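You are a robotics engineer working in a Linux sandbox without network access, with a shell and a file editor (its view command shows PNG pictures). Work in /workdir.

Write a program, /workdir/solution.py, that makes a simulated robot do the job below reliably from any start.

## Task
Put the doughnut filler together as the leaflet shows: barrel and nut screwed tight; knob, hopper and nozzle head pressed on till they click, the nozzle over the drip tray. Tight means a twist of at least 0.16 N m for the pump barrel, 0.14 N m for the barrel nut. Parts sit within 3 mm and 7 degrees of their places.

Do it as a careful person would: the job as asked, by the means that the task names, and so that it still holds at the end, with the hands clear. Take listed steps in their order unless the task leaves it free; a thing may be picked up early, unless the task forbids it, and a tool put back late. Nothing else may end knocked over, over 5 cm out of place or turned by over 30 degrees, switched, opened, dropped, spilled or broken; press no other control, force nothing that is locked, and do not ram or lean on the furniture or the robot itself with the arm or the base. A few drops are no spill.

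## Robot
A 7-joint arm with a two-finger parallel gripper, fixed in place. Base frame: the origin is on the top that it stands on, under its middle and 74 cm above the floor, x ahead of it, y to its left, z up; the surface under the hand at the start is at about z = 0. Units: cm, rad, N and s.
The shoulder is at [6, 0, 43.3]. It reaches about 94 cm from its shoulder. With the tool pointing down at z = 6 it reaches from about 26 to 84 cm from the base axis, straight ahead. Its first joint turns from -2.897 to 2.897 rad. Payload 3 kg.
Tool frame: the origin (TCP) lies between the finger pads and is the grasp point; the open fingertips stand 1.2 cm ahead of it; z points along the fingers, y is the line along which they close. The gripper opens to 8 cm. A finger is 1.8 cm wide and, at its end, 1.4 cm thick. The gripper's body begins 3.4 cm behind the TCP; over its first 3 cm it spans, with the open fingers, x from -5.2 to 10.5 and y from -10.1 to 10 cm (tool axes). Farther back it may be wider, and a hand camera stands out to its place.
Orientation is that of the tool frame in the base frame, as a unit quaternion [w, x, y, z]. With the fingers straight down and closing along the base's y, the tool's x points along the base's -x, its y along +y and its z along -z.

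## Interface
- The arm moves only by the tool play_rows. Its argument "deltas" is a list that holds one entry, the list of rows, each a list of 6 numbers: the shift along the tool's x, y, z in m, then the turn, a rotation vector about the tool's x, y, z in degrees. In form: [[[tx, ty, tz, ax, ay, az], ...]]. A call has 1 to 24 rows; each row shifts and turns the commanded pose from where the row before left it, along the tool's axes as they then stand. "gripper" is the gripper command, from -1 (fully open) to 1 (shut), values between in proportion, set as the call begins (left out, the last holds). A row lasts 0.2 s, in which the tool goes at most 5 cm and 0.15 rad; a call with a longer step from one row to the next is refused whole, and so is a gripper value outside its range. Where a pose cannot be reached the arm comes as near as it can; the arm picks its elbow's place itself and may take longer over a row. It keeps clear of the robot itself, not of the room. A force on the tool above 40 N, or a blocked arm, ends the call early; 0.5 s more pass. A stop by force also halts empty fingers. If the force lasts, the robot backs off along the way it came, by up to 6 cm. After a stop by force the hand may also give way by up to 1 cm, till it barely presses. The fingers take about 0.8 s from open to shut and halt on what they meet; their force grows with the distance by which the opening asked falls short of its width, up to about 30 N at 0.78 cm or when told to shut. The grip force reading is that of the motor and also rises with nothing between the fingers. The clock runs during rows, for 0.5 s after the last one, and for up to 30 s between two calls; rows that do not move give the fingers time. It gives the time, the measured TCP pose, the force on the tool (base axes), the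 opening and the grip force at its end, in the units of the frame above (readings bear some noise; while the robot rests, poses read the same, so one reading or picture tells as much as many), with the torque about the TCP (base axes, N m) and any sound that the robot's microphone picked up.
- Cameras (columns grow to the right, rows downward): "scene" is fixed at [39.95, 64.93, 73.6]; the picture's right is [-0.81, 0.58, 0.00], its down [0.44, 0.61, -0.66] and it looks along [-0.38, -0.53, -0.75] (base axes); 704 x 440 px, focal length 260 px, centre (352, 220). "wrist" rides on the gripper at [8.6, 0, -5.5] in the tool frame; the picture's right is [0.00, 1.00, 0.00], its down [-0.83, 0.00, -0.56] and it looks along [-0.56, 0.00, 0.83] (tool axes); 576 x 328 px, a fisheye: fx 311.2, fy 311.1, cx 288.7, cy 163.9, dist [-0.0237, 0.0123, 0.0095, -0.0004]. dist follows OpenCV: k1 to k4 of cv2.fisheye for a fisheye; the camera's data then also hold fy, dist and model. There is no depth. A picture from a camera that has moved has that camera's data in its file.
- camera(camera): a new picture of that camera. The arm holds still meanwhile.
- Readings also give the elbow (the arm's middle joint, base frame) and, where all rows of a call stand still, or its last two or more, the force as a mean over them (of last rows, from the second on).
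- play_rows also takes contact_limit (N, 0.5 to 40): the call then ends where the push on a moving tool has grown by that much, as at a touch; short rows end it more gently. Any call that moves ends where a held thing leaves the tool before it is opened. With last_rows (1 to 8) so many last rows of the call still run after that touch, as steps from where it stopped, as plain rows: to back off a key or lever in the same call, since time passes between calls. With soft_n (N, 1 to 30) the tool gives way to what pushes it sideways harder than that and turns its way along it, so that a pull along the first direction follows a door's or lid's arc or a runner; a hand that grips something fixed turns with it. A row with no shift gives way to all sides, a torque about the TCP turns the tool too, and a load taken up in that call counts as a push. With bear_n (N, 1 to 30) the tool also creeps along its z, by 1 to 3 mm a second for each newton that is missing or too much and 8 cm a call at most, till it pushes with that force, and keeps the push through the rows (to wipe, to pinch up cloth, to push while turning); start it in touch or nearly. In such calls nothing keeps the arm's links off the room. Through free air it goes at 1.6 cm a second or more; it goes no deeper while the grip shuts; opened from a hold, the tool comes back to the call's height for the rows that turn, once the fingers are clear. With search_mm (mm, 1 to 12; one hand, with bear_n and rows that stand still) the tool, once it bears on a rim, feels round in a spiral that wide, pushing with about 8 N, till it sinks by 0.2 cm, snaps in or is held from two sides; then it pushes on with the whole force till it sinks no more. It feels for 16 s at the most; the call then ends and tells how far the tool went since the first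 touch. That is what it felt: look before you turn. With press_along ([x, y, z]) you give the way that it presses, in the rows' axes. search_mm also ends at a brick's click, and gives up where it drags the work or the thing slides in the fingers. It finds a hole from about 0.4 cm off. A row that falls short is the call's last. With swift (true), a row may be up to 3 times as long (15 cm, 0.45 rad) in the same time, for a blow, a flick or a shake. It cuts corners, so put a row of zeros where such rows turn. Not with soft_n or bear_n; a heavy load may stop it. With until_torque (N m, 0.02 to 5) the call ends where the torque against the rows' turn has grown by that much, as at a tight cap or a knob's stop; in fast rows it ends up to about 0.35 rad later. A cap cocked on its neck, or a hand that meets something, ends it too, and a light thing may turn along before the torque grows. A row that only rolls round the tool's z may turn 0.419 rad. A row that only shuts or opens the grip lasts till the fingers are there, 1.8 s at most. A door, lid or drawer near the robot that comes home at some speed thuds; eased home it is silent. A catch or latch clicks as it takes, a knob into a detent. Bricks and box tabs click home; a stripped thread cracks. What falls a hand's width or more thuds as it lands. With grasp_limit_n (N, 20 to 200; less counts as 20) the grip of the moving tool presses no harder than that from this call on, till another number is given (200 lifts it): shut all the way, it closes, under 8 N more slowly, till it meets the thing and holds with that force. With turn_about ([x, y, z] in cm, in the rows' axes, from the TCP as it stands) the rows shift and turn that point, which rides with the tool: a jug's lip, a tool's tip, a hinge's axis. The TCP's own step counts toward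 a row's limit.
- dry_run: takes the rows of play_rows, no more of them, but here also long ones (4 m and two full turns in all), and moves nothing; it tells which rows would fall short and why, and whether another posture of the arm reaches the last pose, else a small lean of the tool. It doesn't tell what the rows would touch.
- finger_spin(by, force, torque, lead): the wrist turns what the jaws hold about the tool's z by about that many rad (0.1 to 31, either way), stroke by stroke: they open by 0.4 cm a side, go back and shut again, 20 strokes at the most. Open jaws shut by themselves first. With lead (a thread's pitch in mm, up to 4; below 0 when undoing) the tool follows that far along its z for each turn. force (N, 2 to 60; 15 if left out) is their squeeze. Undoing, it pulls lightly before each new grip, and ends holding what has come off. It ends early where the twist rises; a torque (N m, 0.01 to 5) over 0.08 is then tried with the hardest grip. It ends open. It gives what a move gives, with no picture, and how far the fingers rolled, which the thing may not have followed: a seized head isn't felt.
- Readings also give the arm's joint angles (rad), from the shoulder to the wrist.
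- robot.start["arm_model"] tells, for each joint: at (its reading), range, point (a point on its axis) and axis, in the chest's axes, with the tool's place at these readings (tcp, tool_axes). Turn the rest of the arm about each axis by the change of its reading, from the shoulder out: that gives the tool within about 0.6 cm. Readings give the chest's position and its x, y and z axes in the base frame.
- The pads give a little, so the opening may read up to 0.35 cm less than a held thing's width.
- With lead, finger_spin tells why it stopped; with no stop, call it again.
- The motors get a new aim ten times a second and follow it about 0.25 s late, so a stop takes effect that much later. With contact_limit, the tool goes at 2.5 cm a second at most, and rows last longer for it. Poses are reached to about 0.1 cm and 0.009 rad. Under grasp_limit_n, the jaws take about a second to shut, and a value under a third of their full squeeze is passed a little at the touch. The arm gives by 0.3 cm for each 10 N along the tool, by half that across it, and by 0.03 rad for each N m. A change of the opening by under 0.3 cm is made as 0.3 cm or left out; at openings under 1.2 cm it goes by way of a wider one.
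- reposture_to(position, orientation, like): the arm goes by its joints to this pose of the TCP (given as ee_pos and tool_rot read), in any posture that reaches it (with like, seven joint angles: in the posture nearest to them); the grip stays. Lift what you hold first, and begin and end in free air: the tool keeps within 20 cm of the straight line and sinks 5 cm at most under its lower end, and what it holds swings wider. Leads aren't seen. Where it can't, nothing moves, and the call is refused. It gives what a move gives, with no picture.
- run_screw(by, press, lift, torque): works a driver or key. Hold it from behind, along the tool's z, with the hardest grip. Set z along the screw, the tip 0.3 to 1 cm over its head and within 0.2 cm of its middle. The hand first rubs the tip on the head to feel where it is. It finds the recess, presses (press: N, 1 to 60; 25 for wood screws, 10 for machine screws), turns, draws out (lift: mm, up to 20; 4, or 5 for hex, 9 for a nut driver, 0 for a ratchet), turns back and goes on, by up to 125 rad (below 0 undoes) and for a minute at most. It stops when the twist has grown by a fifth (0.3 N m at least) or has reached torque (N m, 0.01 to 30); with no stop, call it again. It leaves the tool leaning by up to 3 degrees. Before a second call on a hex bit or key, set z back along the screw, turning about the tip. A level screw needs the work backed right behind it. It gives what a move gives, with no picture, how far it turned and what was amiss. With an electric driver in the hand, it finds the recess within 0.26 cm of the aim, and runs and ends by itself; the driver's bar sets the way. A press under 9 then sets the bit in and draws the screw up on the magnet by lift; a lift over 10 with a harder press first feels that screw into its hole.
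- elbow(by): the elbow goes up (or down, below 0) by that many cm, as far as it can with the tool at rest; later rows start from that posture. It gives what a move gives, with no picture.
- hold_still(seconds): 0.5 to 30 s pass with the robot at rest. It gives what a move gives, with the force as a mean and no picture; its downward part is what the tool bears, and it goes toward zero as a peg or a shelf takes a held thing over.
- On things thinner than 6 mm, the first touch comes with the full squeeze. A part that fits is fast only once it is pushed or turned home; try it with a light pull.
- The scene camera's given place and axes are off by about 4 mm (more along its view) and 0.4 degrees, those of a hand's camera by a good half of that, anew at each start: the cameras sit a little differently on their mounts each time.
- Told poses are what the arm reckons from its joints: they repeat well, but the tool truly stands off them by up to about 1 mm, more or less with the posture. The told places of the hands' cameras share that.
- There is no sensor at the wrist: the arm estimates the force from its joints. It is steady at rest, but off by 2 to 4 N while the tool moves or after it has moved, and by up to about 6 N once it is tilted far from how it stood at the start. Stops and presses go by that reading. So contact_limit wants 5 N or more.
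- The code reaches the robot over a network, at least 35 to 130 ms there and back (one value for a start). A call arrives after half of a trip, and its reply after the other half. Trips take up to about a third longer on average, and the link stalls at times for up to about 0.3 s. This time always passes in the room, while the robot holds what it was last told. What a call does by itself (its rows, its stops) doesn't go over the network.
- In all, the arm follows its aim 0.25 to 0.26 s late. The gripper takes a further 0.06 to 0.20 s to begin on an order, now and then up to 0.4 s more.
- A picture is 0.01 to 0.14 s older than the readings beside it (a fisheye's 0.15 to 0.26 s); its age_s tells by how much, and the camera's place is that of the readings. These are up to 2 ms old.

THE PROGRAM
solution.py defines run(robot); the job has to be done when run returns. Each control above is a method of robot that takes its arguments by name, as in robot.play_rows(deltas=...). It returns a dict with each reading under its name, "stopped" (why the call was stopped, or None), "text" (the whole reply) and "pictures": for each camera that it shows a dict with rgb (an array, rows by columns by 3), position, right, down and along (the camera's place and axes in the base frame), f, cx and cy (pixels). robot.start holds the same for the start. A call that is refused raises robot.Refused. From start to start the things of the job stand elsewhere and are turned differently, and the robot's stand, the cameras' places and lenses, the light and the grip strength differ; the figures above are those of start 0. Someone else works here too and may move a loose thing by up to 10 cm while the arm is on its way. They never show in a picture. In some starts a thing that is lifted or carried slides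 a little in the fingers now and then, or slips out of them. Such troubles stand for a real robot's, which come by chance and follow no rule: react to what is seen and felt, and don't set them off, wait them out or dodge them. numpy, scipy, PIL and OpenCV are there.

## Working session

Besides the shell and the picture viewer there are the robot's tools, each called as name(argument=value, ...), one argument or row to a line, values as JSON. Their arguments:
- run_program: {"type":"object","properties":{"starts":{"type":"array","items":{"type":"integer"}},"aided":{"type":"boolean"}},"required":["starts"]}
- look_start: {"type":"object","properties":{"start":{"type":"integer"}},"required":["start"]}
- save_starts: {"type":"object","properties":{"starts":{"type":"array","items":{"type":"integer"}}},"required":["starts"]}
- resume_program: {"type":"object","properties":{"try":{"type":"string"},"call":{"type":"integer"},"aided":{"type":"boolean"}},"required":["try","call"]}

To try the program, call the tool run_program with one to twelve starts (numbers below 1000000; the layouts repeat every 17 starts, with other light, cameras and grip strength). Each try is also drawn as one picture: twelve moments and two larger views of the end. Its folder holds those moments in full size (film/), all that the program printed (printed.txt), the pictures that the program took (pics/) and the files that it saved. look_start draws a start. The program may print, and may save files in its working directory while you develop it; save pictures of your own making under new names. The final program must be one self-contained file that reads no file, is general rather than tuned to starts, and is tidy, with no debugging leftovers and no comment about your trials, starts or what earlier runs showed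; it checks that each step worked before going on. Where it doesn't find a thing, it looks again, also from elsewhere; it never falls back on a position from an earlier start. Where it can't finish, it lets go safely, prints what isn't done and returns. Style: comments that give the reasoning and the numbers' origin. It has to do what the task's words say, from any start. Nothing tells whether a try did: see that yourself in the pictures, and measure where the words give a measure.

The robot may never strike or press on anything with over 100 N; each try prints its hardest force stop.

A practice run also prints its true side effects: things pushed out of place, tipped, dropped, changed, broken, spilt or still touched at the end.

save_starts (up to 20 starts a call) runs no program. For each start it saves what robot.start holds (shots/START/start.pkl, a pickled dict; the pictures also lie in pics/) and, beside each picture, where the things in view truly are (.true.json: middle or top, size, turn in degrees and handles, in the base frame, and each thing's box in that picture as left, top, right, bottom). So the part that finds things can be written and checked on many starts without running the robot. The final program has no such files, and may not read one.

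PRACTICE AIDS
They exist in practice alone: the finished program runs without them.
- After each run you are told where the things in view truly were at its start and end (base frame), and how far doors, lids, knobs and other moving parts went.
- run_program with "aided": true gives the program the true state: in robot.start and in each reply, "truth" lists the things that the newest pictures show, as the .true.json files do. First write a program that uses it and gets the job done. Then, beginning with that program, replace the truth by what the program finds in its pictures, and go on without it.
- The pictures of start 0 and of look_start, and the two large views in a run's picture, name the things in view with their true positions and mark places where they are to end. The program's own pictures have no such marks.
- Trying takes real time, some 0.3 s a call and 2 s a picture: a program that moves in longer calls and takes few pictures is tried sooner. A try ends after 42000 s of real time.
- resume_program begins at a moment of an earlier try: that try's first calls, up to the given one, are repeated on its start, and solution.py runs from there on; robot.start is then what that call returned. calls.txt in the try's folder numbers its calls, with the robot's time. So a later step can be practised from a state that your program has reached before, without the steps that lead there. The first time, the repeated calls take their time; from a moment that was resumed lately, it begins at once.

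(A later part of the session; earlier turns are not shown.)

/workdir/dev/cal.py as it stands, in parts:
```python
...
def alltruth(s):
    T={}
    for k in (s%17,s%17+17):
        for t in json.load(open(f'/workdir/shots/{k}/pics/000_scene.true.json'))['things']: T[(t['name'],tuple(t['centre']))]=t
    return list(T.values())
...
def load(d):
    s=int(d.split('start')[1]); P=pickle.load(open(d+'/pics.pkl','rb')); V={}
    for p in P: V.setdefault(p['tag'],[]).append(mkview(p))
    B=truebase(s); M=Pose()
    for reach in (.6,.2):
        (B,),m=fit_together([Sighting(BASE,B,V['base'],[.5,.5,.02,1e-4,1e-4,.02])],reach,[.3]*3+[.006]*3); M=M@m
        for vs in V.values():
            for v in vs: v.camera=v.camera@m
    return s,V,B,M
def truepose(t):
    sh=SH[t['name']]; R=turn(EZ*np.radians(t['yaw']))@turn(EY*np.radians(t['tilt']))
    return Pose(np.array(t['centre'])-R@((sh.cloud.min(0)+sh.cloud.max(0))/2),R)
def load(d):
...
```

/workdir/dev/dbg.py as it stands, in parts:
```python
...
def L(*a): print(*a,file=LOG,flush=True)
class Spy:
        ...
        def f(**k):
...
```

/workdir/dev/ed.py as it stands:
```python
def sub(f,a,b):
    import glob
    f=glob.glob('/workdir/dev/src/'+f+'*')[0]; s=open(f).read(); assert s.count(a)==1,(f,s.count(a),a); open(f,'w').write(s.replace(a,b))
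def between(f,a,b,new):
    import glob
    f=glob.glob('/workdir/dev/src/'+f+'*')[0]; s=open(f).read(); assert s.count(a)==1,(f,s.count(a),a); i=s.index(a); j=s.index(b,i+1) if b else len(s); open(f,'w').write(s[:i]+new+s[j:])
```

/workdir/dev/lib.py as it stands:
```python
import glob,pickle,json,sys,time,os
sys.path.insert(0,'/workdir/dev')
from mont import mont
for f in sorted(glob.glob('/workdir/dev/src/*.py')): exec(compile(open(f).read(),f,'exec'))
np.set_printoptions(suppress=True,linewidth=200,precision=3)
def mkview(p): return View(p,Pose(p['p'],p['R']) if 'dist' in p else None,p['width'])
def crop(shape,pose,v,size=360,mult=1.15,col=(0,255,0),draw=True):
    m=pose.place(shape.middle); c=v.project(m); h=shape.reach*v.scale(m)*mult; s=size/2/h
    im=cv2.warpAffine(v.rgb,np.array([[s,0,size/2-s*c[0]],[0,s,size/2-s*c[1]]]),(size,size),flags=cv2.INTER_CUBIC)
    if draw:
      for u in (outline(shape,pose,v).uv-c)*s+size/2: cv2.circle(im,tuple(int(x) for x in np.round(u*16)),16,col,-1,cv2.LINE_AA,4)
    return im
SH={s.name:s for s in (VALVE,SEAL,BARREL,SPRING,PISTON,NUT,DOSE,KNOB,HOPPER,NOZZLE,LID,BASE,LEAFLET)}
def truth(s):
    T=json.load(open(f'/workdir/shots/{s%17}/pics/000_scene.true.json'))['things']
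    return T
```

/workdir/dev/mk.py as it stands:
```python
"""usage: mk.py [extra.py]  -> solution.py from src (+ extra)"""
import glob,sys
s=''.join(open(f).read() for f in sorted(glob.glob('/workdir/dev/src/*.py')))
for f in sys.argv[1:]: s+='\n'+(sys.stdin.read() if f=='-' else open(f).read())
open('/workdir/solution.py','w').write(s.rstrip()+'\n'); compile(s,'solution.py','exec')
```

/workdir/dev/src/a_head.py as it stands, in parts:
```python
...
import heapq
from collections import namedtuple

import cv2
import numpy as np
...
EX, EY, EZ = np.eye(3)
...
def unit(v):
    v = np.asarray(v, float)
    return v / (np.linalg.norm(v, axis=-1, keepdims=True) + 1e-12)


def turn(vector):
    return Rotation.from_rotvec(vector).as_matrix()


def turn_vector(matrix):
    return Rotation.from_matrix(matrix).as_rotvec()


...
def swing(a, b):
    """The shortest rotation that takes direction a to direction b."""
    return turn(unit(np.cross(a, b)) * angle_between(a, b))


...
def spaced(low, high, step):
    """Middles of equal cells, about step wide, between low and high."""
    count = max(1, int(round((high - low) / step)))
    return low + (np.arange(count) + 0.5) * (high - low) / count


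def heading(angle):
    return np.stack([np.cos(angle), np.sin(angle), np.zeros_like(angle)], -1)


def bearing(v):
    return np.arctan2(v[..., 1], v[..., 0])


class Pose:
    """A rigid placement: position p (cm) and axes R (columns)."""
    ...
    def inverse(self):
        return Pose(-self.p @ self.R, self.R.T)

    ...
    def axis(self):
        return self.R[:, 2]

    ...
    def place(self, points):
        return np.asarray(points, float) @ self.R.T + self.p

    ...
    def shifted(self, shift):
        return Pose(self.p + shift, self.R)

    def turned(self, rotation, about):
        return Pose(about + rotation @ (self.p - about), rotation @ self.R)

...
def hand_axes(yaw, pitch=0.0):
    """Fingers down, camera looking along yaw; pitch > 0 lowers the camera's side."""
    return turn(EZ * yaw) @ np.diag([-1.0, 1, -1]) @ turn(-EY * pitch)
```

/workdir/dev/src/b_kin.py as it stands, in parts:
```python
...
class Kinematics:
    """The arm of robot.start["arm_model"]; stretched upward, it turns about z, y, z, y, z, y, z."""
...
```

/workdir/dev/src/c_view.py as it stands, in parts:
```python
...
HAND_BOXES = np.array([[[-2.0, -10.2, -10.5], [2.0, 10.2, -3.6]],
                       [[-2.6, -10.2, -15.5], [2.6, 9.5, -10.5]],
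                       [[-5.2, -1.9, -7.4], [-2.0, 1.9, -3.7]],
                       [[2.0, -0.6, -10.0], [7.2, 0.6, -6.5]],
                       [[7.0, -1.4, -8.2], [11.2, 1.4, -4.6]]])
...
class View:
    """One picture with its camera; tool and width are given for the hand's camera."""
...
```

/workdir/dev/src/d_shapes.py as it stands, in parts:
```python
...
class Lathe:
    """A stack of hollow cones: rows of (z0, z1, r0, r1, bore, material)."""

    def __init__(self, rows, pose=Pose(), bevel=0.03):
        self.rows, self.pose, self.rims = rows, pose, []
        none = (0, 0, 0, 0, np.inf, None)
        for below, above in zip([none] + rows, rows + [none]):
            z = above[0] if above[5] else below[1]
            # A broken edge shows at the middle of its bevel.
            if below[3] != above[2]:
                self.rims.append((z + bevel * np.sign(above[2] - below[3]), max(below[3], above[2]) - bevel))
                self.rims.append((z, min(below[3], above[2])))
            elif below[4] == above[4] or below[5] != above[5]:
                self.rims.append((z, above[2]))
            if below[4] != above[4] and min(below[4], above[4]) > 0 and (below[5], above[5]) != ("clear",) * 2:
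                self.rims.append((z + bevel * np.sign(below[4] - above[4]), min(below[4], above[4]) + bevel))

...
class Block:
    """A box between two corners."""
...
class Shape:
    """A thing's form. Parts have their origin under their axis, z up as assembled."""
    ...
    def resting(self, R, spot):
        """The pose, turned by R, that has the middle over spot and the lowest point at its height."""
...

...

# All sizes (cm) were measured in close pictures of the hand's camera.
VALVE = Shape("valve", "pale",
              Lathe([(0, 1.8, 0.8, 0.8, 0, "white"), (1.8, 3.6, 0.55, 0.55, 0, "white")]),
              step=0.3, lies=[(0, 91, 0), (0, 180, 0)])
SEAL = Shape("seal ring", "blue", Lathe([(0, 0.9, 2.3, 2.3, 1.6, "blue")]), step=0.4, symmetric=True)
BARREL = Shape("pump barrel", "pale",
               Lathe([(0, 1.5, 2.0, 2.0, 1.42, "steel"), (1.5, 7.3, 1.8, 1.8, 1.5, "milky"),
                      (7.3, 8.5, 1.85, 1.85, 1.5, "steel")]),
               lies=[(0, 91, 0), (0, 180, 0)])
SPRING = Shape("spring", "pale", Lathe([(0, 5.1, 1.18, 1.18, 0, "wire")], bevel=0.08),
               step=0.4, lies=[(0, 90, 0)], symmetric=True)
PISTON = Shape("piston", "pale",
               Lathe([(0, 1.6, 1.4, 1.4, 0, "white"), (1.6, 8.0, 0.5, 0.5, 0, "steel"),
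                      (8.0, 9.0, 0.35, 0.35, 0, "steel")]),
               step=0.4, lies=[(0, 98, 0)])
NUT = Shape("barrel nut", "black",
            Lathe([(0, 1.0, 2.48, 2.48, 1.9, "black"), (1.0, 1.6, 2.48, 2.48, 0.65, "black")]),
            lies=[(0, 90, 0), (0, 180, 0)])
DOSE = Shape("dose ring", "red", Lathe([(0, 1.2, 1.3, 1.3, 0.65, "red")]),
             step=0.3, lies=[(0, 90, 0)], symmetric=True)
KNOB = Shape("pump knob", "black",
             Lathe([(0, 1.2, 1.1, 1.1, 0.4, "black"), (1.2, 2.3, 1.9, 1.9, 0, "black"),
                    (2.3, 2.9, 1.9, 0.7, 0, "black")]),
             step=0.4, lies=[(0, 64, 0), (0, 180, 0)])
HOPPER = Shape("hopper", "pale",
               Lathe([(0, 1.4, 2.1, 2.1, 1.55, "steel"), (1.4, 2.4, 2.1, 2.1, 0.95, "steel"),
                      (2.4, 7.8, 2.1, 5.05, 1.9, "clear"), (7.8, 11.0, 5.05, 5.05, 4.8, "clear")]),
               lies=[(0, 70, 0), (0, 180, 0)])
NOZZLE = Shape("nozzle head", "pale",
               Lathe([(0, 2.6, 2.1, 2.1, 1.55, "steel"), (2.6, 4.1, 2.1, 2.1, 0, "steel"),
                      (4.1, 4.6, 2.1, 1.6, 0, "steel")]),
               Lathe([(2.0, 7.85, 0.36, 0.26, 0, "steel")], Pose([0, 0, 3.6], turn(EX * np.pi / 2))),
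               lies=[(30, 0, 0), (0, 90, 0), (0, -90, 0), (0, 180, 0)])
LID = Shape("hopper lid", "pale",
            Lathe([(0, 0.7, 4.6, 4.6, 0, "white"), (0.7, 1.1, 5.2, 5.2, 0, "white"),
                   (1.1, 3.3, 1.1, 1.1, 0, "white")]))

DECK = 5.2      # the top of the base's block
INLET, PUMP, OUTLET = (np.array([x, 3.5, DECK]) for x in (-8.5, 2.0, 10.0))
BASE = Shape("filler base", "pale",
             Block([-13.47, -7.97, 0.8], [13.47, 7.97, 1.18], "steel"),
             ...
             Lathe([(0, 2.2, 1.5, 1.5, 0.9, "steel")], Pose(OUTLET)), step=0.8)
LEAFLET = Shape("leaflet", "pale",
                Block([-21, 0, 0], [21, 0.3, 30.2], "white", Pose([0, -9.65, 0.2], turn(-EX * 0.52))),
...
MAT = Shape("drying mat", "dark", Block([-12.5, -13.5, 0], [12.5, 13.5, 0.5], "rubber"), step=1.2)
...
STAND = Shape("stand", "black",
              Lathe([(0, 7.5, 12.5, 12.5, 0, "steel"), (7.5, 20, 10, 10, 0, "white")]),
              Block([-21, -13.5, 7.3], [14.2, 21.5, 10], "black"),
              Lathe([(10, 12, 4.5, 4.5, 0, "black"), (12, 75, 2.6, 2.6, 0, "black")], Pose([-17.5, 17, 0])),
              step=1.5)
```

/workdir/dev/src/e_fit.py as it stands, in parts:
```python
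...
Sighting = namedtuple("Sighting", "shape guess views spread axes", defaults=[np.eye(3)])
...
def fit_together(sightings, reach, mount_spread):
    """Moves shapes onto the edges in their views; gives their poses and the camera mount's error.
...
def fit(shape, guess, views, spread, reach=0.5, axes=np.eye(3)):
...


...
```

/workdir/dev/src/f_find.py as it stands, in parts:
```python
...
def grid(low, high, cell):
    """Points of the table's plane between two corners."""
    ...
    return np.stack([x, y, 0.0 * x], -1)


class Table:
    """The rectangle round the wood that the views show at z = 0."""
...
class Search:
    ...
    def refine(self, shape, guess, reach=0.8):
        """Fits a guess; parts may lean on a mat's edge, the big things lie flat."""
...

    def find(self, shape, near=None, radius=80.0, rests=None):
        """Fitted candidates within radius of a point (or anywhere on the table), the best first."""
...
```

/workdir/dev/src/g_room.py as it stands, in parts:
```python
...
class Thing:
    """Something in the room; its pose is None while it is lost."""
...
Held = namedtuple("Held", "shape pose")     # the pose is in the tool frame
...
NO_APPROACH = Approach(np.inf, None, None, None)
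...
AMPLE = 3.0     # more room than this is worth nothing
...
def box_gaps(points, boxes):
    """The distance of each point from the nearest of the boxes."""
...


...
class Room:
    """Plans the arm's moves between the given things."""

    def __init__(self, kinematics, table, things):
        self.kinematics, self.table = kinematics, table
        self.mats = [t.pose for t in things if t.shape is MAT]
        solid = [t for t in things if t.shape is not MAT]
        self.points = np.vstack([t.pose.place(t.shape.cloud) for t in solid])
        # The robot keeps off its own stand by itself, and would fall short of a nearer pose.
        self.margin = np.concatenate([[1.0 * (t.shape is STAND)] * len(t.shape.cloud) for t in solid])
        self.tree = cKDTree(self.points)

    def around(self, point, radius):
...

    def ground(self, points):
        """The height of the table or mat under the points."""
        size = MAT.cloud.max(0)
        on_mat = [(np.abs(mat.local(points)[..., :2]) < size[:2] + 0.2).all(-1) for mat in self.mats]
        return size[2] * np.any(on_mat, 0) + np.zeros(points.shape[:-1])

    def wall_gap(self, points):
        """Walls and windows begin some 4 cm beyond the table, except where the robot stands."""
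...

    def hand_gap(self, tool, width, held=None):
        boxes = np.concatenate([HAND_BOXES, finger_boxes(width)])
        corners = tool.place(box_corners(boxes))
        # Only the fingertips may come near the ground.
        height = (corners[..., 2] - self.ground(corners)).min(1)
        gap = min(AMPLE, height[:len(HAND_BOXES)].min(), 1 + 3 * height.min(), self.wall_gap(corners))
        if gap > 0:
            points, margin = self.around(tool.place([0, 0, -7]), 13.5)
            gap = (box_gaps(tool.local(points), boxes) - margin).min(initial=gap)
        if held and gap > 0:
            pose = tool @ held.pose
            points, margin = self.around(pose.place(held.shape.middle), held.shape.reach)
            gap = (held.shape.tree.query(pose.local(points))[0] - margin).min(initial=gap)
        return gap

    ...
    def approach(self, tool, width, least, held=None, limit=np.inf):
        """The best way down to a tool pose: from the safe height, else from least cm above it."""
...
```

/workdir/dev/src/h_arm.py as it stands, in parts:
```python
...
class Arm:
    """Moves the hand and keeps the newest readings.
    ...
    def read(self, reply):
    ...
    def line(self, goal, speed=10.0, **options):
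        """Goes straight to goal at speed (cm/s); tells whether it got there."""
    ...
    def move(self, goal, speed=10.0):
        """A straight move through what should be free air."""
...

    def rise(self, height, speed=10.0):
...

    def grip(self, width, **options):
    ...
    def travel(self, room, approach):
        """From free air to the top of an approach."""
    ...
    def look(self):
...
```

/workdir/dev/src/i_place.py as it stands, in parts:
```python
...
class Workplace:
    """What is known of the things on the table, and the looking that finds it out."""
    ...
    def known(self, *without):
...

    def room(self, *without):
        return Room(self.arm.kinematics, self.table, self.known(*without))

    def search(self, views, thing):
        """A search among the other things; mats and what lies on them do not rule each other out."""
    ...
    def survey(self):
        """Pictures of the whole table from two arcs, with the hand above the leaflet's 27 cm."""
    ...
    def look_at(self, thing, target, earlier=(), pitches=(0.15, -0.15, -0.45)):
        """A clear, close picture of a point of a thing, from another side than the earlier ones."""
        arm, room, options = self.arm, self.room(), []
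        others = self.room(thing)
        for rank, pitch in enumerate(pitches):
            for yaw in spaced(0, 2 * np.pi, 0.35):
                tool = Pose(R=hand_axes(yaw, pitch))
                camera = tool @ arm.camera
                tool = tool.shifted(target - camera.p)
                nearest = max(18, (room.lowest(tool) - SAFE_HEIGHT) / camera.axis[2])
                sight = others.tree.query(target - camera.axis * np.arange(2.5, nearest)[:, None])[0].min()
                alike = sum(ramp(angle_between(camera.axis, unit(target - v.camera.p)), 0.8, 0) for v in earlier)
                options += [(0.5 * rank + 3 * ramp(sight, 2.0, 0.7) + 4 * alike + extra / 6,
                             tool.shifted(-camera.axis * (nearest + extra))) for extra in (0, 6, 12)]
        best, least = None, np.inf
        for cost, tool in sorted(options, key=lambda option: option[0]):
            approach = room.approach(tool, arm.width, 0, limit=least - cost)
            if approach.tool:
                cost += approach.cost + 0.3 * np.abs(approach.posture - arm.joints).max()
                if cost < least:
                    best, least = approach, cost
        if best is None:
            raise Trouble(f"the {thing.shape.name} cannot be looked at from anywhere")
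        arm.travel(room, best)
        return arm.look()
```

View /workdir/a.png

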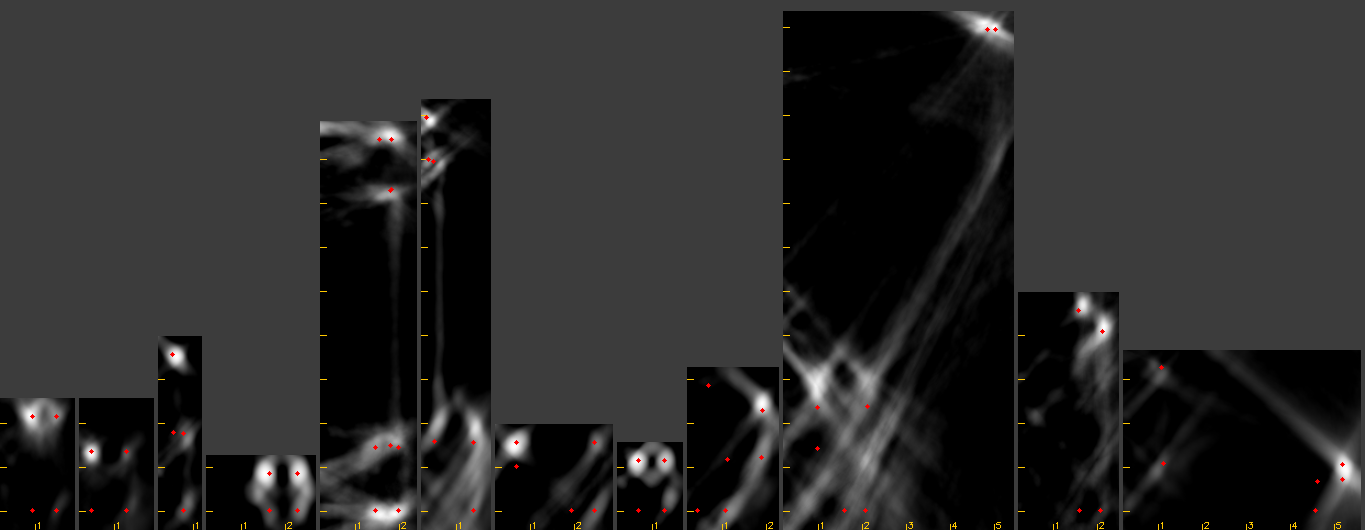

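```bash
cd /workdir && python3 - <<'E'
exec(open('/workdir/dev/ed.py').read())
between('d_','# All sizes (cm)','LEAFLET =','''# All sizes (cm) were measured in close pictures of the hand's camera.
VALVE = Shape("valve", "pale",
              Lathe([(0, 1.65, 0.82, 0.82, 0, "white"), (1.65, 3.6, 0.6, 0.6, 0, "white")]),
              step=0.3, lies=[(0, 91, 0), (0, 180, 0)])
SEAL = Shape("seal ring", "blue", Lathe([(0, 0.9, 2.3, 2.3, 1.55, "blue")]), step=0.4, symmetric=True)
BARREL = Shape("pump barrel", "pale",
               Lathe([(0, 1.6, 1.98, 1.98, 1.5, "steel"), (1.6, 7.25, 1.8, 1.8, 1.52, "milky"),
                      (7.25, 8.5, 1.85, 1.85, 1.52, "steel")]),
               lies=[(0, 91, 0), (0, 180, 0)])
SPRING = Shape("spring", "pale", Lathe([(0, 5.1, 1.18, 1.18, 0, "wire")], bevel=0.08),
               step=0.4, lies=[(0, 90, 0)], symmetric=True)
PISTON = Shape("piston", "pale",
               Lathe([(0, 1.95, 1.42, 1.42, 0, "white"), (1.95, 8.0, 0.57, 0.57, 0, "steel"),
                      (8.0, 9.0, 0.38, 0.38, 0, "steel")]),
               step=0.4, lies=[(0, 98, 0)])
NUT = Shape("barrel nut", "black",
            Lathe([(0, 1.0, 2.48, 2.48, 1.9, "black"), (1.0, 1.6, 2.48, 2.48, 0.63, "black")]),
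            lies=[(0, 90, 0), (0, 180, 0)])
DOSE = Shape("dose ring", "red", Lathe([(0, 1.2, 1.3, 1.3, 0.63, "red")]),
             step=0.3, lies=[(0, 90, 0)], symmetric=True)
KNOB = Shape("pump knob", "black",
             Lathe([(0, 1.45, 1.13, 1.13, 0.4, "black"), (1.45, 2.4, 1.9, 1.9, 0, "black"),
                    (2.4, 2.9, 1.9, 1.3, 0, "black")]),
             step=0.4, lies=[(0, 64, 0), (0, 180, 0)])
HOPPER = Shape("hopper", "pale",
               Lathe([(0, 1.4, 2.1, 2.1, 1.55, "steel"), (1.4, 2.9, 2.1, 2.1, 0.92, "steel"),
                      (2.9, 8.3, 2.1, 5.03, 1.9, "clear"), (8.3, 11.0, 5.03, 5.03, 4.78, "clear")]),
               lies=[(0, 70, 0), (0, 180, 0)])
NOZZLE = Shape("nozzle head", "pale",
               Lathe([(0, 2.9, 2.13, 2.13, 1.55, "steel"), (2.9, 4.1, 2.13, 2.13, 0, "steel"),
                      (4.1, 4.6, 2.13, 1.62, 0, "steel")]),
               Lathe([(2.0, 7.85, 0.36, 0.26, 0, "steel")], Pose([0, 0, 3.6], turn(EX * np.pi / 2))),
               lies=[(30, 0, 0), (0, 90, 0), (0, -90, 0), (0, 180, 0)])
LID = Shape("hopper lid", "pale",
            Lathe([(0, 0.8, 4.65, 4.65, 0, "white"), (0.8, 1.1, 5.2, 5.2, 0, "white"),
                   (1.1, 3.3, 1.0, 1.0, 0, "white")]))

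DECK = 5.2      # the top of the base's block
INLET, PUMP, OUTLET = (np.array([x, 3.5, DECK]) for x in (-8.6, 2.0, 10.0))
BASE = Shape("filler base", "pale",
             Block([-13.47, -7.97, 0.8], [13.47, 7.97, 1.18], "steel"),
             Block([-12.44, 0.07, 1.18], [12.44, 6.93, DECK], "steel"),
             Block([6.7, -7.45, 1.18], [13.3, -0.8, 2.15], "black"),
             Lathe([(0, 2.2, 1.5, 1.5, 0.87, "steel")], Pose(INLET)),
             Lathe([(0, 1.35, 1.3, 1.3, 0.46, "steel")], Pose(PUMP)),
             Lathe([(0, 2.2, 1.5, 1.5, 0.87, "steel")], Pose(OUTLET)), step=0.8)
''')
sub('d_','bevel=0.03','bevel=0.01')
E
cat >> dev/src/i_place.py <<'E'
    def take_stock(self):
        """Finds all the things that are lost."""
        views = self.survey()
        for thing in self.things:
            if not thing.pose:
                found = self.search(views, thing).find(thing.shape)
                thing.pose = found[0].pose if found else None

    def calibrate(self):
        """Finds the camera's true place on the hand, with the base's: views from all sides must agree."""
        base, ring = self.base, max((t for t in self.known() if t.shape is SEAL), key=lambda t: np.linalg.norm(t.pose.p))
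        of_base, of_ring = [], []
        for i in range(6):
            port = base.pose.place((INLET, PUMP, OUTLET)[i % 3])
            of_base.append(self.look_at(base, port, of_base, (0.2, -0.1) if i % 2 else (-0.3, 0)))
        for reach in (0.8, 0.3):
            (base.pose,), error = fit_together([Sighting(BASE, Pose(base.pose.p * [1, 1, 0], turn(EZ * bearing(base.pose.R[:, 0]))), of_base, [0.5, 0.5, 0.005, 1e-4, 1e-4, 0.03])],
                                               reach, [0.3] * 3 + [0.005] * 3)
            self.arm.mount = self.arm.mount @ error
            for view in of_base:
                view.camera = view.camera @ error

    def settled(self, shape, pose, views):
        """The pose fitted anew; a part that all but stands upright is known to stand flat."""
        if pose.tilt > 0.06:
            return fit(shape, pose, views, [0.2, 0.2, 0.1, 0.03, 0.03, 0.1], 0.2)
        ground = self.room().ground(pose.place(shape.cloud[shape.cloud[:, 2] == 0]))
        height = min(set(ground), key=lambda z: abs(z - pose.p[2]))
        flat = Pose([*pose.place(shape.middle)[:2], height], swing(pose.axis, EZ) @ pose.R)
        return fit(shape, flat, views, [0.2, 0.2, 0.002, 1e-4, 1e-4, 0.1], 0.2)

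    def locate(self, thing):
        """Looks closely at a part from two sides; gives the views."""
        views = []
        for _ in range(2):
            views.append(self.look_at(thing, thing.middle, views))
        found = self.search(views, thing).find(thing.shape, thing.middle, 12)
        best = max(found, key=lambda f: f.score + 0.08 * (f.pose.tilt < 0.35))
        thing.pose = self.settled(thing.shape, best.pose, views)
        return views


E
python3 - <<'E'
s=open('/workdir/dev/src/i_place.py').read().replace('return arm.look()\n\n\n','return arm.look()\n\n'); open('/workdir/dev/src/i_place.py','w').write(s)
E
cat > dev/src/j_grip.py <<'E'
# ------------------------------------------------------------ choosing grips

Grip = namedtuple("Grip", "cost tool width")        # the tool's pose is in the part's frame
Plan = namedtuple("Plan", "cost grip pick place")
NO_PLAN = Plan(np.inf, None, None, None)
PAD = 0.9       # half the side of a finger pad, whose middle lies 0.3 cm ahead of the TCP


def grips(width, tips, side=None, off_axis=(0.0,)):
    """Grips across a round part, from above with the fingertips down at the height tips.

    A fallen part is taken at the height side, by a hand that leans further from the part's axis.
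    """
    found = []
    for offset in off_axis:
        for lean in np.radians([0, 10, -10, 20, -20, -30, -40]):
            height = tips + PAD * (np.cos(lean) + abs(np.sin(lean)))
            found.append((2.5 * abs(lean), lean, [0, offset, height]))
        for lean in np.radians([35, 43, 50, 58, 70, 90, -70, -90, 135, -135, 180] if side else []):
            # Gripping with the pads' far corners keeps them off the table beside a thin part.
            back = np.sign(lean) * np.clip(1.45 - width / 2, 0, 0.6)
            found.append((1 + 2.5 * abs(lean), lean, [-back, offset, side]))
    return sorted((Grip(cost, Pose(pad, hand_axes(0, lean)) @ Pose([0, 0, -0.3]), width)
                   for cost, lean, pad in found), key=lambda grip: grip.cost)


GRIPS = {VALVE: grips(1.2, 2.4, 3.3), SEAL: grips(4.6, 0.17), BARREL: grips(3.7, 6.0, 6.5),
         SPRING: grips(2.36, 3.6, 4.3), PISTON: grips(1.1, 5.6, 6.6), NUT: grips(5.0, 0.25, 0.8),
         DOSE: grips(2.6, 0.2, 0.6), KNOB: grips(3.8, 1.0, 1.9), NOZZLE: grips(4.26, 2.0, 3.0),
         HOPPER: grips(0.25, 9.0, 9.8, off_axis=(4.9, -4.9)), LID: grips(2.0, 1.5)}


def opening(grip):
    return min(8.0, grip.width + 1.8)


def spins(shape, pose):
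    """The poses that look like this one, the first with its y level."""
    if pose.tilt > 0.01:
        level = unit(np.cross(EZ, pose.axis))
        pose = Pose(pose.p, np.stack([np.cross(level, pose.axis), level, pose.axis], 1))
    return [pose @ Pose(R=turn(EZ * angle)) for angle in np.arange(24) * np.pi / 12]


def best_approach(room, tools, width, least, held, limit):
    best = NO_APPROACH
    for tool in tools:
        if tool.axis[2] < -0.3:
            best = min(best, room.approach(tool, width, least, held, min(limit, best.cost)), key=lambda a: a.cost)
    return best


E
python3 - <<'E'
exec(open('/workdir/dev/lib.py').read())
print(hand_axes(0,.8))
E
cat > dev/x1.py <<'E'
def T(r,name,near):
    o=[t for t in r.truth if t['name']==name]
    if o:
        t=min(o,key=lambda t:np.linalg.norm(near-t['centre'])); return f"T{t['centre']} tilt{t['tilt']} yaw{t['yaw']}"+(f" size{t['size']}" if name in('spring','seal ring') else '')
class X:
    def __init__(s,r):
        s.r=r; s.arm=arm=Arm(r); s.W=W=Workplace(arm); arm.rise(max(0,32-arm.aim.p[2])); r.tag='survey'; W.take_stock(); r.tag='base'; W.calibrate()
        L('base',W.base.pose.p,np.degrees(bearing(W.base.pose.R[:,0])).round(2),arm.mount.p,turn_vector(arm.mount.R)*1000)
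        for t in W.things:
            if t.loose and t.pose.tilt>2.5: t.pose=t.shape.resting(np.eye(3),t.middle*[1,1,0])
    def part(s,sh): return [t for t in s.W.things if t.shape is sh and t.loose][0]
    def plan(s,t,goal,least,without=(),gr=None):
        W=s.W; room=W.room(t); room2=W.room(t,*without); best=NO_PLAN
        for g in gr or GRIPS[t.shape]:
            if g.cost>=best.cost: break
            held=Held(t.shape,g.tool.inverse)
            if t.shape is NOZZLE:
                for a in np.radians([0,20,-20,40,-40,180,160,-160,140,-140]):
                    G=Pose(R=turn(EZ*a))@g.tool; held=Held(t.shape,G.inverse)
                    p=best_approach(room,[t.pose@G],opening(g),4,held,np.inf); q=best_approach(room2,[goal@G],g.width+1,least,held,np.inf)
                    if g.cost+p.cost+q.cost<best.cost: best=Plan(g.cost+p.cost+q.cost,g,p,q)
                continue
            p=best_approach(room,[P@g.tool for P in spins(t.shape,t.pose)],opening(g),4,held,best.cost-g.cost)
            if not p.tool: continue
            q=best_approach(room2,[P@g.tool for P in spins(t.shape,goal)],g.width+1,least,held,best.cost-g.cost-p.cost)
            if g.cost+p.cost+q.cost<best.cost: best=Plan(g.cost+p.cost+q.cost,g,p,q)
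        L('plan',t.shape.name,round(best.cost,1),'lean',round(np.degrees(np.pi-best.grip.tool.tilt)))
        return best
    def pick(s,t,goal,least,w=0,without=(),**k):
        arm,W,r=s.arm,s.W,s.r; r.tag='loc '+t.shape.name; V=W.locate(t); L('==',t.shape.name,t.middle,np.degrees(t.pose.tilt).round(),T(r,t.shape.name,t.middle))
        s.pl=pl=s.plan(t,goal,least,without); s.t=t; arm.grip(opening(pl.grip)); arm.travel(W.room(),pl.pick); arm.move(pl.pick.tool.shifted(EZ*3.5)); r.tag='hover '+t.shape.name; arm.look()
        arm.line(pl.pick.tool,contact_limit=10); arm.grip(w,**k); L(' grip',r.line); arm.held=Held(t.shape,arm.pose.inverse@t.pose); t.pose=None
        arm.move(pl.pick.top); arm.travel(W.room(),pl.place); arm.move(pl.place.tool.shifted(EZ*least)); r.tag='hand '+t.shape.name; v=arm.look()
        P=arm.pose@arm.held.pose; Q=fit(t.shape,P,[v],[.3,.1,.3,.005,.05,.005],.3,arm.pose.R); m=t.shape.middle
        L(' hand',P.place(m),Q.place(m),np.degrees(Q.tilt).round(1),T(r,t.shape.name,P.p),'goal',goal.p)
    def z(s): return (s.arm.pose@s.H.pose).p
    def down(s,extra=.5,lim=6):
        s.H=s.arm.held; s.arm.line(s.pl.place.tool.shifted(-EZ*extra),1.5,contact_limit=lim); L(' down',s.z(),s.r.line)
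    def bear(s,n=12,mm=4,rows=5):
        k=dict(search_mm=mm) if mm else {}
        s.arm.read(s.r.play_rows(deltas=[[[0]*6]*rows],bear_n=n,press_along=(-s.arm.pose.R[2]).tolist(),**k)); s.arm.aim=s.arm.pose; L(' bear',n,mm,s.z(),s.r.line)
    def see(s,*more):
        s.r.tag='see '+s.t.shape.name; s.arm.look(); L(' see',*[T(s.r,n,s.arm.pose.p) for n in (s.t.shape.name,*more)])
    def leave(s,goal,loose=False,*more):
        s.arm.held=None; s.arm.grip(s.pl.grip.width+1); s.arm.rise(max(4,s.pl.place.top.p[2]-s.arm.aim.p[2])); s.t.pose=goal; s.t.loose=loose; s.see(*more)
    def at(s,port,z): return s.W.base.pose@Pose([*port[:2],z])
    def spin(s,**k):
        s.arm.held=None; s.arm.read(s.r.finger_spin(**k)); s.arm.aim=s.arm.pose; L(' spin',k,s.r.line)
E
python3 dev/mk.py dev/dbg.py dev/x1.py - <<'E'
def job(r):
    x=X(r); arm=x.arm
    r.hold_still(seconds=1); r.tag='again'; arm.look()
    for port in (INLET,OUTLET):
        g=x.at(port,5.4); x.pick(x.part(VALVE),g,2.8); x.down(); x.bear(); x.leave(g)
    for port,w in ((INLET,4.3),(OUTLET,0)):
        g=x.at(port,5.4); x.pick(x.part(SEAL),g,4.5,w); x.down(); x.bear(); x.leave(g)
    g=Pose([52,12,0]); x.pick(x.part(BARREL),g,2); x.down(); x.leave(g,True)
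    g=x.at(PUMP,5.2); x.pick(x.part(BARREL),g,2.2); x.down(); x.bear(); x.see()
    for i in range(2): x.spin(by=12,force=20,torque=.25,lead=2); x.see('filler base')
    x.leave(g)
    g=x.at(PUMP,10.5); x.pick(x.part(SPRING),g,4); x.down(0); x.leave(x.at(PUMP,6.6))
    g=x.at(PUMP,11.7); x.pick(x.part(PISTON),g,2.8); x.down(1); x.see('spring'); x.bear(8); x.see('spring'); x.leave(g,False,'spring')
E
```

```text
[[-0.697  0.     0.717]
 [ 0.     1.     0.   ]
 [-0.717  0.    -0.697]]
```

run_program(
  starts=[2],
  aided=true,
)

```text
start 2: the program crashed; ended at 218 s after 133 calls; force stops 1, the hardest at 40 N; side effects: none; picture: runs/013_start2/film.png
truly, at the start (base frame, cm): filler base middle [37.0, 2.6, 3.7], turned -38.0 degrees; valve middle [43.4, 28.6, 1.8], turned -175.0 degrees; seal ring middle [24.1, 21.0, 1.0], turned 142.0 degrees; valve middle [43.0, -24.1, 2.3], turned 74.0 degrees; seal ring middle [30.3, 25.2, 1.0], turned -141.0 degrees; hopper lid middle [65.6, -30.4, 2.2], turned 74.0 degrees; spring middle [22.9, -11.4, 2.6], turned -10.0 degrees; piston middle [32.6, -17.2, 4.5], turned -104.0 degrees; dose ring middle [58.6, -21.4, 1.1], turned -83.0 degrees; hopper middle [21.9, 35.3, 6.0], turned 56.0 degrees; nozzle head middle [-5.8, 29.8, 2.3], turned -161.0 degrees; pump barrel middle [44.1, 15.3, 2.0], turned -58.0 degrees; barrel nut middle [54.1, -11.5, 1.3], turned -16.0 degrees; pump knob middle [11.3, 29.7, 2.0], turned 66.0 degrees; leaflet middle [73.5, 3.7, 13.3], turned -44.0 degrees; drying mat middle [58.2, -20.9, 0.3], turned -30.0 degrees
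truly, at the end (base frame, cm): filler base middle [37.0, 2.6, 3.7], turned -38.0 degrees; valve middle [46.8, -0.6, 7.0], turned -97.0 degrees; seal ring middle [32.2, 10.6, 7.2], turned 120.0 degrees; valve middle [32.1, 10.7, 7.0], turned 5.0 degrees; seal ring middle [46.9, -0.7, 6.8], turned 97.0 degrees; hopper lid middle [65.6, -30.4, 2.2], turned 74.0 degrees; spring middle [22.9, -11.4, 2.6], turned -10.0 degrees; piston middle [32.6, -17.2, 4.5], turned -104.0 degrees; dose ring middle [58.6, -21.4, 1.1], turned -83.0 degrees; hopper middle [21.9, 35.3, 6.0], turned 56.0 degrees; nozzle head middle [-5.8, 29.8, 2.3], turned -161.0 degrees; pump barrel middle [44.1, 15.3, 2.0], turned -58.0 degrees; barrel nut middle [54.1, -11.5, 1.3], turned -16.0 degrees; pump knob middle [11.3, 29.7, 2.0], turned 66.0 degrees; drying mat middle [16.2, 24.2, 0.3], turned -46.0 degrees; leaflet middle [73.5, 3.7, 13.3], turned -44.0 degrees
Traceback (most recent call last):
  File "solution.py", line 1185, in run
    try: job(SPY)
         ~~~^^^^^
  File "solution.py", line 1244, in job
    g=Pose([52,12,0]); x.pick(x.part(BARREL),g,2); x.down(); x.leave(g,True)
                       ~~~~~~^^^^^^^^^^^^^^^^^^^^
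  File "solution.py", line 1218, in pick
    s.pl=pl=s.plan(t,goal,least,without); s.t=t; arm.grip(opening(pl.grip)); arm.travel(W.room(),pl.pick); arm.move(pl.pick.tool.shifted(EZ*3.5)); r.tag='hover '+t.shape.name; arm.look()
            ~~~~~~^^^^^^^^^^^^^^^^^^^^^^
  File "solution.py", line 1214, in plan
    L('plan',t.shape.name,round(best.cost,1),'lean',round(np.degrees(np.pi-best.grip.tool.tilt)))
                                                                           ^^^^^^^^^^^^^^
AttributeError: 'NoneType' object has no attribute 'tool'
```

```bash
cd /workdir && ./lg 400
```

```text
base [36.86  2.66 -0.  ] -37.51 [-0.05  0.3   0.3 ] [-1.96 -4.45  0.24]
== valve [ 43.07 -24.14   2.3 ] 0.0 T[43.0, -24.1, 2.3] tilt0 yaw74.0
plan valve 4.2 lean 10
 grip t79.9 p[43.15, -24.19, 4.26] F[1.3, -0.4, -1.6] Mz0.05 w1.09/37  
 hand [32.19 10.71  9.97] [32.23 10.87  9.99] 1.2 T[32.2, 10.8, 9.9] tilt0 yaw5.0 goal [32.17 10.67  5.4 ]
 down [32.15 10.68  5.3 ] t94.3 p[32.15, 10.59, 9.06] F[0.2, -0.6, -1.3] Mz-0.05 w1.09/37 stopped in row 12: touch 
 bear 12 4 [32.18 10.54  5.3 ] t100.0 p[32.19, 10.4, 9.06] F[0.1, -0.9, -2.5] Mz-0.03 w1.09/37 stopped in row 5: it sank and bears again, or is held from two sides {'the tool went since the first touch': [0.04, -0.2, 0.01]}
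 see T[32.1, 10.7, 7.0] tilt0 yaw5.0
== valve [43.47 28.62  1.8 ] 0.0 T[43.4, 28.6, 1.8] tilt0 yaw-175.0
plan valve 3.3 lean 0
 grip t119.6 p[43.44, 28.61, 3.64] F[0.6, -0.9, -0.6] Mz0.07 w1.06/37  
 hand [46.91 -0.63  9.96] [47.17 -0.56  9.9 ] 4.1 T[46.8, -0.7, 10.0] tilt0 yaw-96.0 goal [46.92 -0.65  5.4 ]
 down [46.98 -0.58  5.18] t129.6 p[46.98, -0.63, 8.82] F[1.7, -0.9, -1.9] Mz0.02 w1.09/37 stopped in row 12: touch 
 bear 12 4 [46.99 -0.5   5.18] t137.1 p[46.94, -0.53, 8.82] F[0.8, -1.0, -0.4] Mz0.07 w1.09/37 stopped in row 5: it sank and bears again, or is held from two sides {'the tool went since the first touch': [-0.02, 0.13, -0.01]}
 see T[46.8, -0.6, 7.0] tilt0 yaw-97.0
== seal ring [24.07 20.96  0.95] 0.0 T[24.1, 21.0, 1.0] tilt0 yaw142.0 size[4.6, 4.6, 0.9]
plan seal ring 5.8 lean 30
 grip t158.7 p[24.22, 20.95, 2.13] F[1.3, -1.6, -1.4] Mz0.01 w4.32/1  
 hand [32.18 10.62 10.35] [32.39 10.49 10.07] 5.7 T[32.2, 10.6, 10.3] tilt0 yaw120.0 size[4.6, 4.6, 0.9] goal [32.17 10.67  5.4 ]
 down [32.22 10.62  6.94] t166.0 p[32.36, 10.56, 8.57] F[1.3, -1.9, -4.2] Mz-0.07 w4.51/8 stopped in row 12: touch 
 bear 12 4 [32.26 10.6   6.03] t173.1 p[32.41, 10.54, 7.66] F[-0.8, -1.7, -2.4] Mz-0.07 w4.51/8 stopped in row 5: it sank and bears again, or is held from two sides {'the tool went since the first touch': [0.03, -0.04, -0.78]}
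 see T[32.2, 10.6, 7.2] tilt20 yaw120.0 size[4.6, 4.6, 0.9]
== seal ring [30.35 25.28  0.95] 0.0 T[30.3, 25.2, 1.0] tilt0 yaw-141.0 size[4.6, 4.6, 0.9]
plan seal ring 4.3 lean 0
 grip t190.8 p[30.3, 25.24, 1.89] F[0.1, 0.0, -0.9] Mz0.18 w2.24/36  
 hand [46.96 -0.77 10.33] [47.3  -0.64 10.19] 0.6 T[46.9, -0.7, 10.3] tilt0 yaw95.0 size[4.6, 4.6, 0.9] goal [46.92 -0.65  5.4 ]
 down [46.93 -0.73  7.41] t199.7 p[46.94, -0.66, 8.8] F[1.0, -1.5, -2.6] Mz0.2 w4.32/37 stopped in row 10: the force on the tool passed its limit at 40 N 
 bear 12 4 [47.05 -0.68  6.47] t210.2 p[47.06, -0.62, 7.86] F[-0.3, -0.4, -1.0] Mz0.17 w4.35/37 stopped in row 5: it sank and bears again, or is held from two sides {'the tool went since the first touch': [0.08, 0.02, -0.71]}
 see T[46.9, -0.7, 6.8] tilt0 yaw97.0 size[4.6, 4.6, 0.9]
== pump barrel [44.1 15.2  2. ] 90.0 T[44.1, 15.3, 2.0] tilt91 yaw-58.0
130 218.3 s camera
```

```bash
cd /workdir && rm a.png; cat > dev/show.py <<'E'
"""show.py rundir(or 'last') box(x0,y0,x1,y1) scale cols  idx|tagprefix ..."""
import sys,pickle,glob,cv2,numpy as np
d=sorted(glob.glob('/workdir/runs/*'))[-1] if sys.argv[1]=='last' else glob.glob('/workdir/runs/'+sys.argv[1])[0]
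P=pickle.load(open(d+'/pics.pkl','rb')); x0,y0,x1,y1=map(int,sys.argv[2].split(',')); s=float(sys.argv[3]); c=int(sys.argv[4]); ims=[]
for i,p in enumerate(P):
    if any((a.lstrip('-').isdigit() and int(a)%len(P)==i) or p['tag'].startswith(a) for a in sys.argv[5:]):
        im=cv2.resize(np.ascontiguousarray(p['rgb'][y0:y1,x0:x1,::-1]),None,fx=s,fy=s,interpolation=cv2.INTER_CUBIC if s>1 else cv2.INTER_AREA); cv2.putText(im,f"{i} {p['tag']}",(2,11),0,.4,(0,255,255)); ims.append(im)
ims+=[0*ims[0]]*(-len(ims)%c)
cv2.imwrite('/workdir/a.png',np.vstack([np.hstack(ims[i:i+c]) for i in range(0,len(ims),c)]))
E
python3 dev/show.py last 190,150,390,328 1.4 4 hand see
```

```text
(no output)
```

View /workdir/a.png

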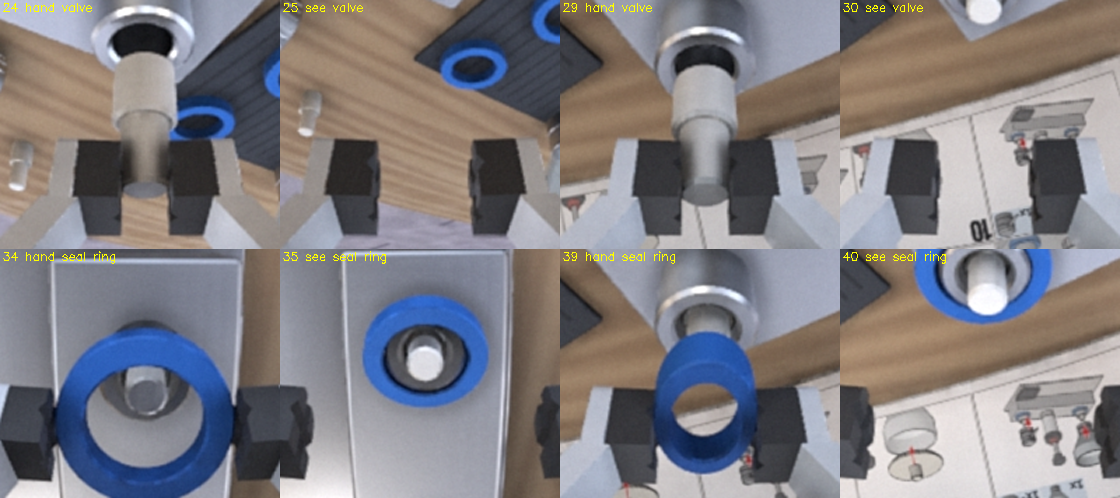

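```bash
cd /workdir && python3 - <<'E'
exec(open('/workdir/dev/ed.py').read())
between('j_','def grips(','def opening','''def grips(shape, width, tips, side=None, off_axis=(0.0,), yaws=(0,)):
    """Grips across a part, from above with the fingertips down at the height tips.

    A fallen part is taken at the height side, by a hand that leans further from the part's axis.
    """
    leans = [(2.5 * abs(lean), lean, 0.0, tips + PAD * (np.cos(lean) + abs(np.sin(lean))))
             for lean in np.radians([0, 10, -10, 20, -20, 30, -30, -40])]
    # Gripping with the pads' far corners keeps them off the table beside a thin part.
    leans += [(1 + 2.5 * abs(lean), lean, np.sign(lean) * np.clip(1.45 - width / 2, 0, 0.6), side)
              for lean in np.radians([35, 43, 50, 58, 70, 90, -70, -90, 135, -135, 180]) if side]
    found = []
    for (cost, lean, back, height), offset, yaw in product(leans, off_axis, np.radians(yaws)):
        tool = Pose(R=turn(EZ * yaw)) @ Pose([-back, offset, height], hand_axes(0, lean)) @ Pose([0, 0, -0.3])
        if box_gaps(tool.local(shape.cloud), HAND_BOXES).min() > 0.25:
            found.append(Grip(cost, tool, width))
    return sorted(found, key=lambda grip: grip.cost)


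GRIPS = {shape: grips(shape, *sizes) for shape, *sizes in (
    (VALVE, 1.2, 2.45, 3.3), (SEAL, 4.6, 0.17), (BARREL, 3.7, 6.0, 6.8), (SPRING, 2.36, 3.6, 4.3),
    (PISTON, 1.1, 5.6, 6.6), (NUT, 5.0, 0.25, 0.8), (DOSE, 2.6, 0.2, 0.6), (KNOB, 3.8, 1.0, 1.9),
    (HOPPER, 0.25, 9.0, 9.8, (4.9, -4.9)), (LID, 2.0, 1.5),
    (NOZZLE, 4.26, 2.0, 3.0, (0.0,), (0, 25, -25, 45, -45, 180, 155, -155, 135, -135)))}


''')
between('j_','def spins(',None,'''def turned_about(pose, axis, point):
    return [pose.turned(turn(axis * angle), point) for angle in np.arange(24) * np.pi / 12]


def lookalikes(shape, pose):
    """The poses of a round part that differ only by a turn about its axis; two have their y level."""
    if not shape.round:
        return [pose]
    if 0.01 < pose.tilt < np.pi - 0.01:
        level = unit(np.cross(EZ, pose.axis))
        pose = Pose(pose.p, np.stack([np.cross(level, pose.axis), level, pose.axis], 1))
    poses = turned_about(pose, pose.axis, pose.p)
    if shape.symmetric:
        poses += [p @ Pose(2 * shape.middle, turn(EY * np.pi)) for p in poses]
    return poses


def best_approach(room, tools, width, least, held=None, limit=np.inf):
    best = NO_APPROACH
    for tool in tools:
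        if tool.axis[2] < -0.3:
            best = min(best, room.approach(tool, width, least, held, min(limit, best.cost)), key=lambda a: a.cost)
    return best


def plan_move(shape, room, pose, goal_room, goals, least, limit=np.inf):
    """The cheapest way to take a part from pose to one of the goals, going least cm straight down."""
    best, starts = NO_PLAN, lookalikes(shape, pose)
    for grip in GRIPS[shape]:
        left = min(limit, best.cost) - grip.cost
        if left <= 0:
            break
        held = Held(shape, grip.tool.inverse)
        pick = best_approach(room, [p @ grip.tool for p in starts], opening(grip), 4, held, left)
        if pick.cost < left:
            tools = [p @ grip.tool for p in goals]
            place = best_approach(goal_room, tools, grip.width + 1, least, held, left - pick.cost)
            if pick.cost + place.cost < left:
                best = Plan(grip.cost + pick.cost + place.cost, grip, pick, place)
    return best


''')
sub('a_','from collections import namedtuple\n','from collections import namedtuple\nfrom itertools import product\n')
sub('g_','''    def __init__(self, kinematics, table, things):
''','''    def __init__(self, kinematics, table, things, work=None):
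        """work: a point; the fittings on the upright line through it are meant to be touched."""
''')
sub('g_','''        self.tree = cKDTree(self.points)
''','''        if work is not None:
            keep = (np.linalg.norm((self.points - work)[:, :2], axis=1) > 2.8) | (self.points[:, 2] < DECK + 0.1)
            self.points, self.margin = self.points[keep], self.margin[keep]
        self.tree = cKDTree(self.points)
''')
sub('g_','''        """The height of the table or mat under the points."""
        size = MAT.cloud.max(0)
        on_mat = [(np.abs(mat.local(points)[..., :2]) < size[:2] + 0.2).all(-1) for mat in self.mats]
        return size[2] * np.any(on_mat, 0) + np.zeros(points.shape[:-1])
''','''        """The height of the table, mat or base under the points."""
        height = np.zeros(points.shape[:-1])
        for pose, (low, high) in self.steps:
            local = pose.local(points)[..., :2]
            height = np.maximum(height, high[2] * ((local > low[:2] - 0.15) & (local < high[:2] + 0.15)).all(-1))
        return height

    def free_spots(self, near):
        """Level places with room round them, in easy reach; the best first."""
        spots = grid([-50, -70], [75, 70], 2.0).reshape(-1, 3)
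        out = np.linalg.norm((spots - self.kinematics.shoulder)[:, :2], axis=1)
        ground = self.ground(spots[:, None] + 5 * heading(spaced(0, 2 * np.pi, 0.4)))
        room = np.minimum(cKDTree(self.points[:, :2]).query(spots[:, :2])[0], self.table.room(spots) - 6)
        merit = np.minimum(room, 13) - 0.3 * np.maximum(np.abs(out - 50), 8) - 0.04 * np.linalg.norm(spots - near, axis=1)
        merit[(np.ptp(ground, axis=1) > 0) | (room < 7) | (out < 33) | (out > 72)] = -np.inf
        while merit.max() > -np.inf:
            i = merit.argmax()
            yield spots[i] + EZ * ground[i, 0]
            merit[np.linalg.norm(spots - spots[i], axis=1) < 8] = -np.inf
''')
sub('g_','''        self.mats = [t.pose for t in things if t.shape is MAT]
''','''        self.steps = [(t.pose, piece.ends) for t in things if t.shape in (MAT, BASE)
                      for piece in t.shape.pieces if isinstance(piece, Block)]
''')
between('g_','        # Only the fingertips may','        if held and gap','''        # Only the fingertips may come near the ground; it is known well, so their gap counts more.
        ground = self.ground(corners)
        height = (corners[..., 2] - ground).min(1)
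        gap = min(AMPLE, height[:len(HAND_BOXES)].min(), 0.8 + 10 * height.min(), self.wall_gap(corners))
        if gap > 0:
            points, margin = self.around(tool.place([0, 0, -7]), 13.5)
            local = tool.local(points)
            above = points[:, 2] > min(ground[len(HAND_BOXES):].max() + 0.1, corners[..., 2].min())
            gap = (box_gaps(local, HAND_BOXES) - margin).min(initial=gap)
            gap = box_gaps(local[above & (np.abs(local[:, 0]) < 4)], boxes[len(HAND_BOXES):]).min(initial=gap)
''')
sub('i_','''    def room(self, *without):
        return Room(self.arm.kinematics, self.table, self.known(*without))''','''    def room(self, *without, work=None):
        return Room(self.arm.kinematics, self.table, self.known(*without), work)''')
sub('i_','''                thing.pose = found[0].pose if found else None
''','''                thing.pose = found[0].pose if found else None
        return views

    def start(self):
        views = self.take_stock()
        self.calibrate()
        for view in views:
            view.camera = view.camera @ self.arm.mount
        for thing in self.known(self.things[0], self.base):
            thing.pose = self.search(views, thing).refine(thing.shape, thing.pose).pose
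''')
s=open('/workdir/dev/x1.py').read()
s=s.replace("r.tag='survey'; W.take_stock(); r.tag='base'; W.calibrate()","r.tag='survey'; W.start()")
a=s.index('    def plan('); b=s.index("        L('plan'")
s=s[:a]+'''    def plan(s,t,goal,least,without=()):
        W=s.W; t0=time.time(); best=plan_move(t.shape,W.room(t),t.pose,W.room(t,work=goal.p),turned_about(goal,EZ,goal.p) if t.shape.round else [goal],least)
'''+s[b:].replace("round(best.cost,1),","round(best.pick.cost,1),round(best.place.cost,1),f'{time.time()-t0:.1f}s',")
s+='''    def reach(s,goal,z,w,least=4,off=0):
        arm=s.arm; ap=best_approach(s.W.room(work=goal.p),turned_about(goal@Pose([0,off,z],hand_axes(0.)),EZ,goal.p),w,least); arm.grip(w); arm.travel(s.W.room(),ap); arm.move(ap.tool); s.H=Held(None,ap.tool.inverse@goal); s.ap=ap
'''
open('/workdir/dev/x1.py','w').write(s)
E
cat > dev/world.py <<'E'
exec(open('/workdir/dev/cal.py').read())
SH['drying mat']=MAT
def world(s):
    st=pickle.load(open(f'/workdir/shots/{s}/start.pkl','rb')); k=Kinematics(st); tb=Table(View(st['pictures']['scene']))
    return k,tb,[Thing(STAND,Pose(),False)]+[Thing(SH[t['name']],truepose(t)) for t in alltruth(s) if t['name'] in SH]
E
python3 - <<'E'
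exec(open('/workdir/dev/world.py').read())
k,tb,th=world(2); b=[t for t in th if t.shape is BARREL][0]; room=Room(k,tb,[t for t in th if t is not b])
for spot,_ in zip(room.free_spots(b.middle),range(3)):
    t0=time.time(); p=plan_move(BARREL,room,b.pose,room,turned_about(Pose(spot),EZ,spot),2); print(spot,p.cost,p.grip and (180-np.degrees(p.grip.tool.tilt),p.pick.cost,p.place.cost,p.pick.posture,p.place.posture),time.time()-t0)
E
```

```text
[ 44. -38.   0.] inf None 0.029096603393554688
[ 34. -34.   0.] inf None 0.028775691986083984
[ 50. -44.   0.] inf None 0.028499841690063477
```

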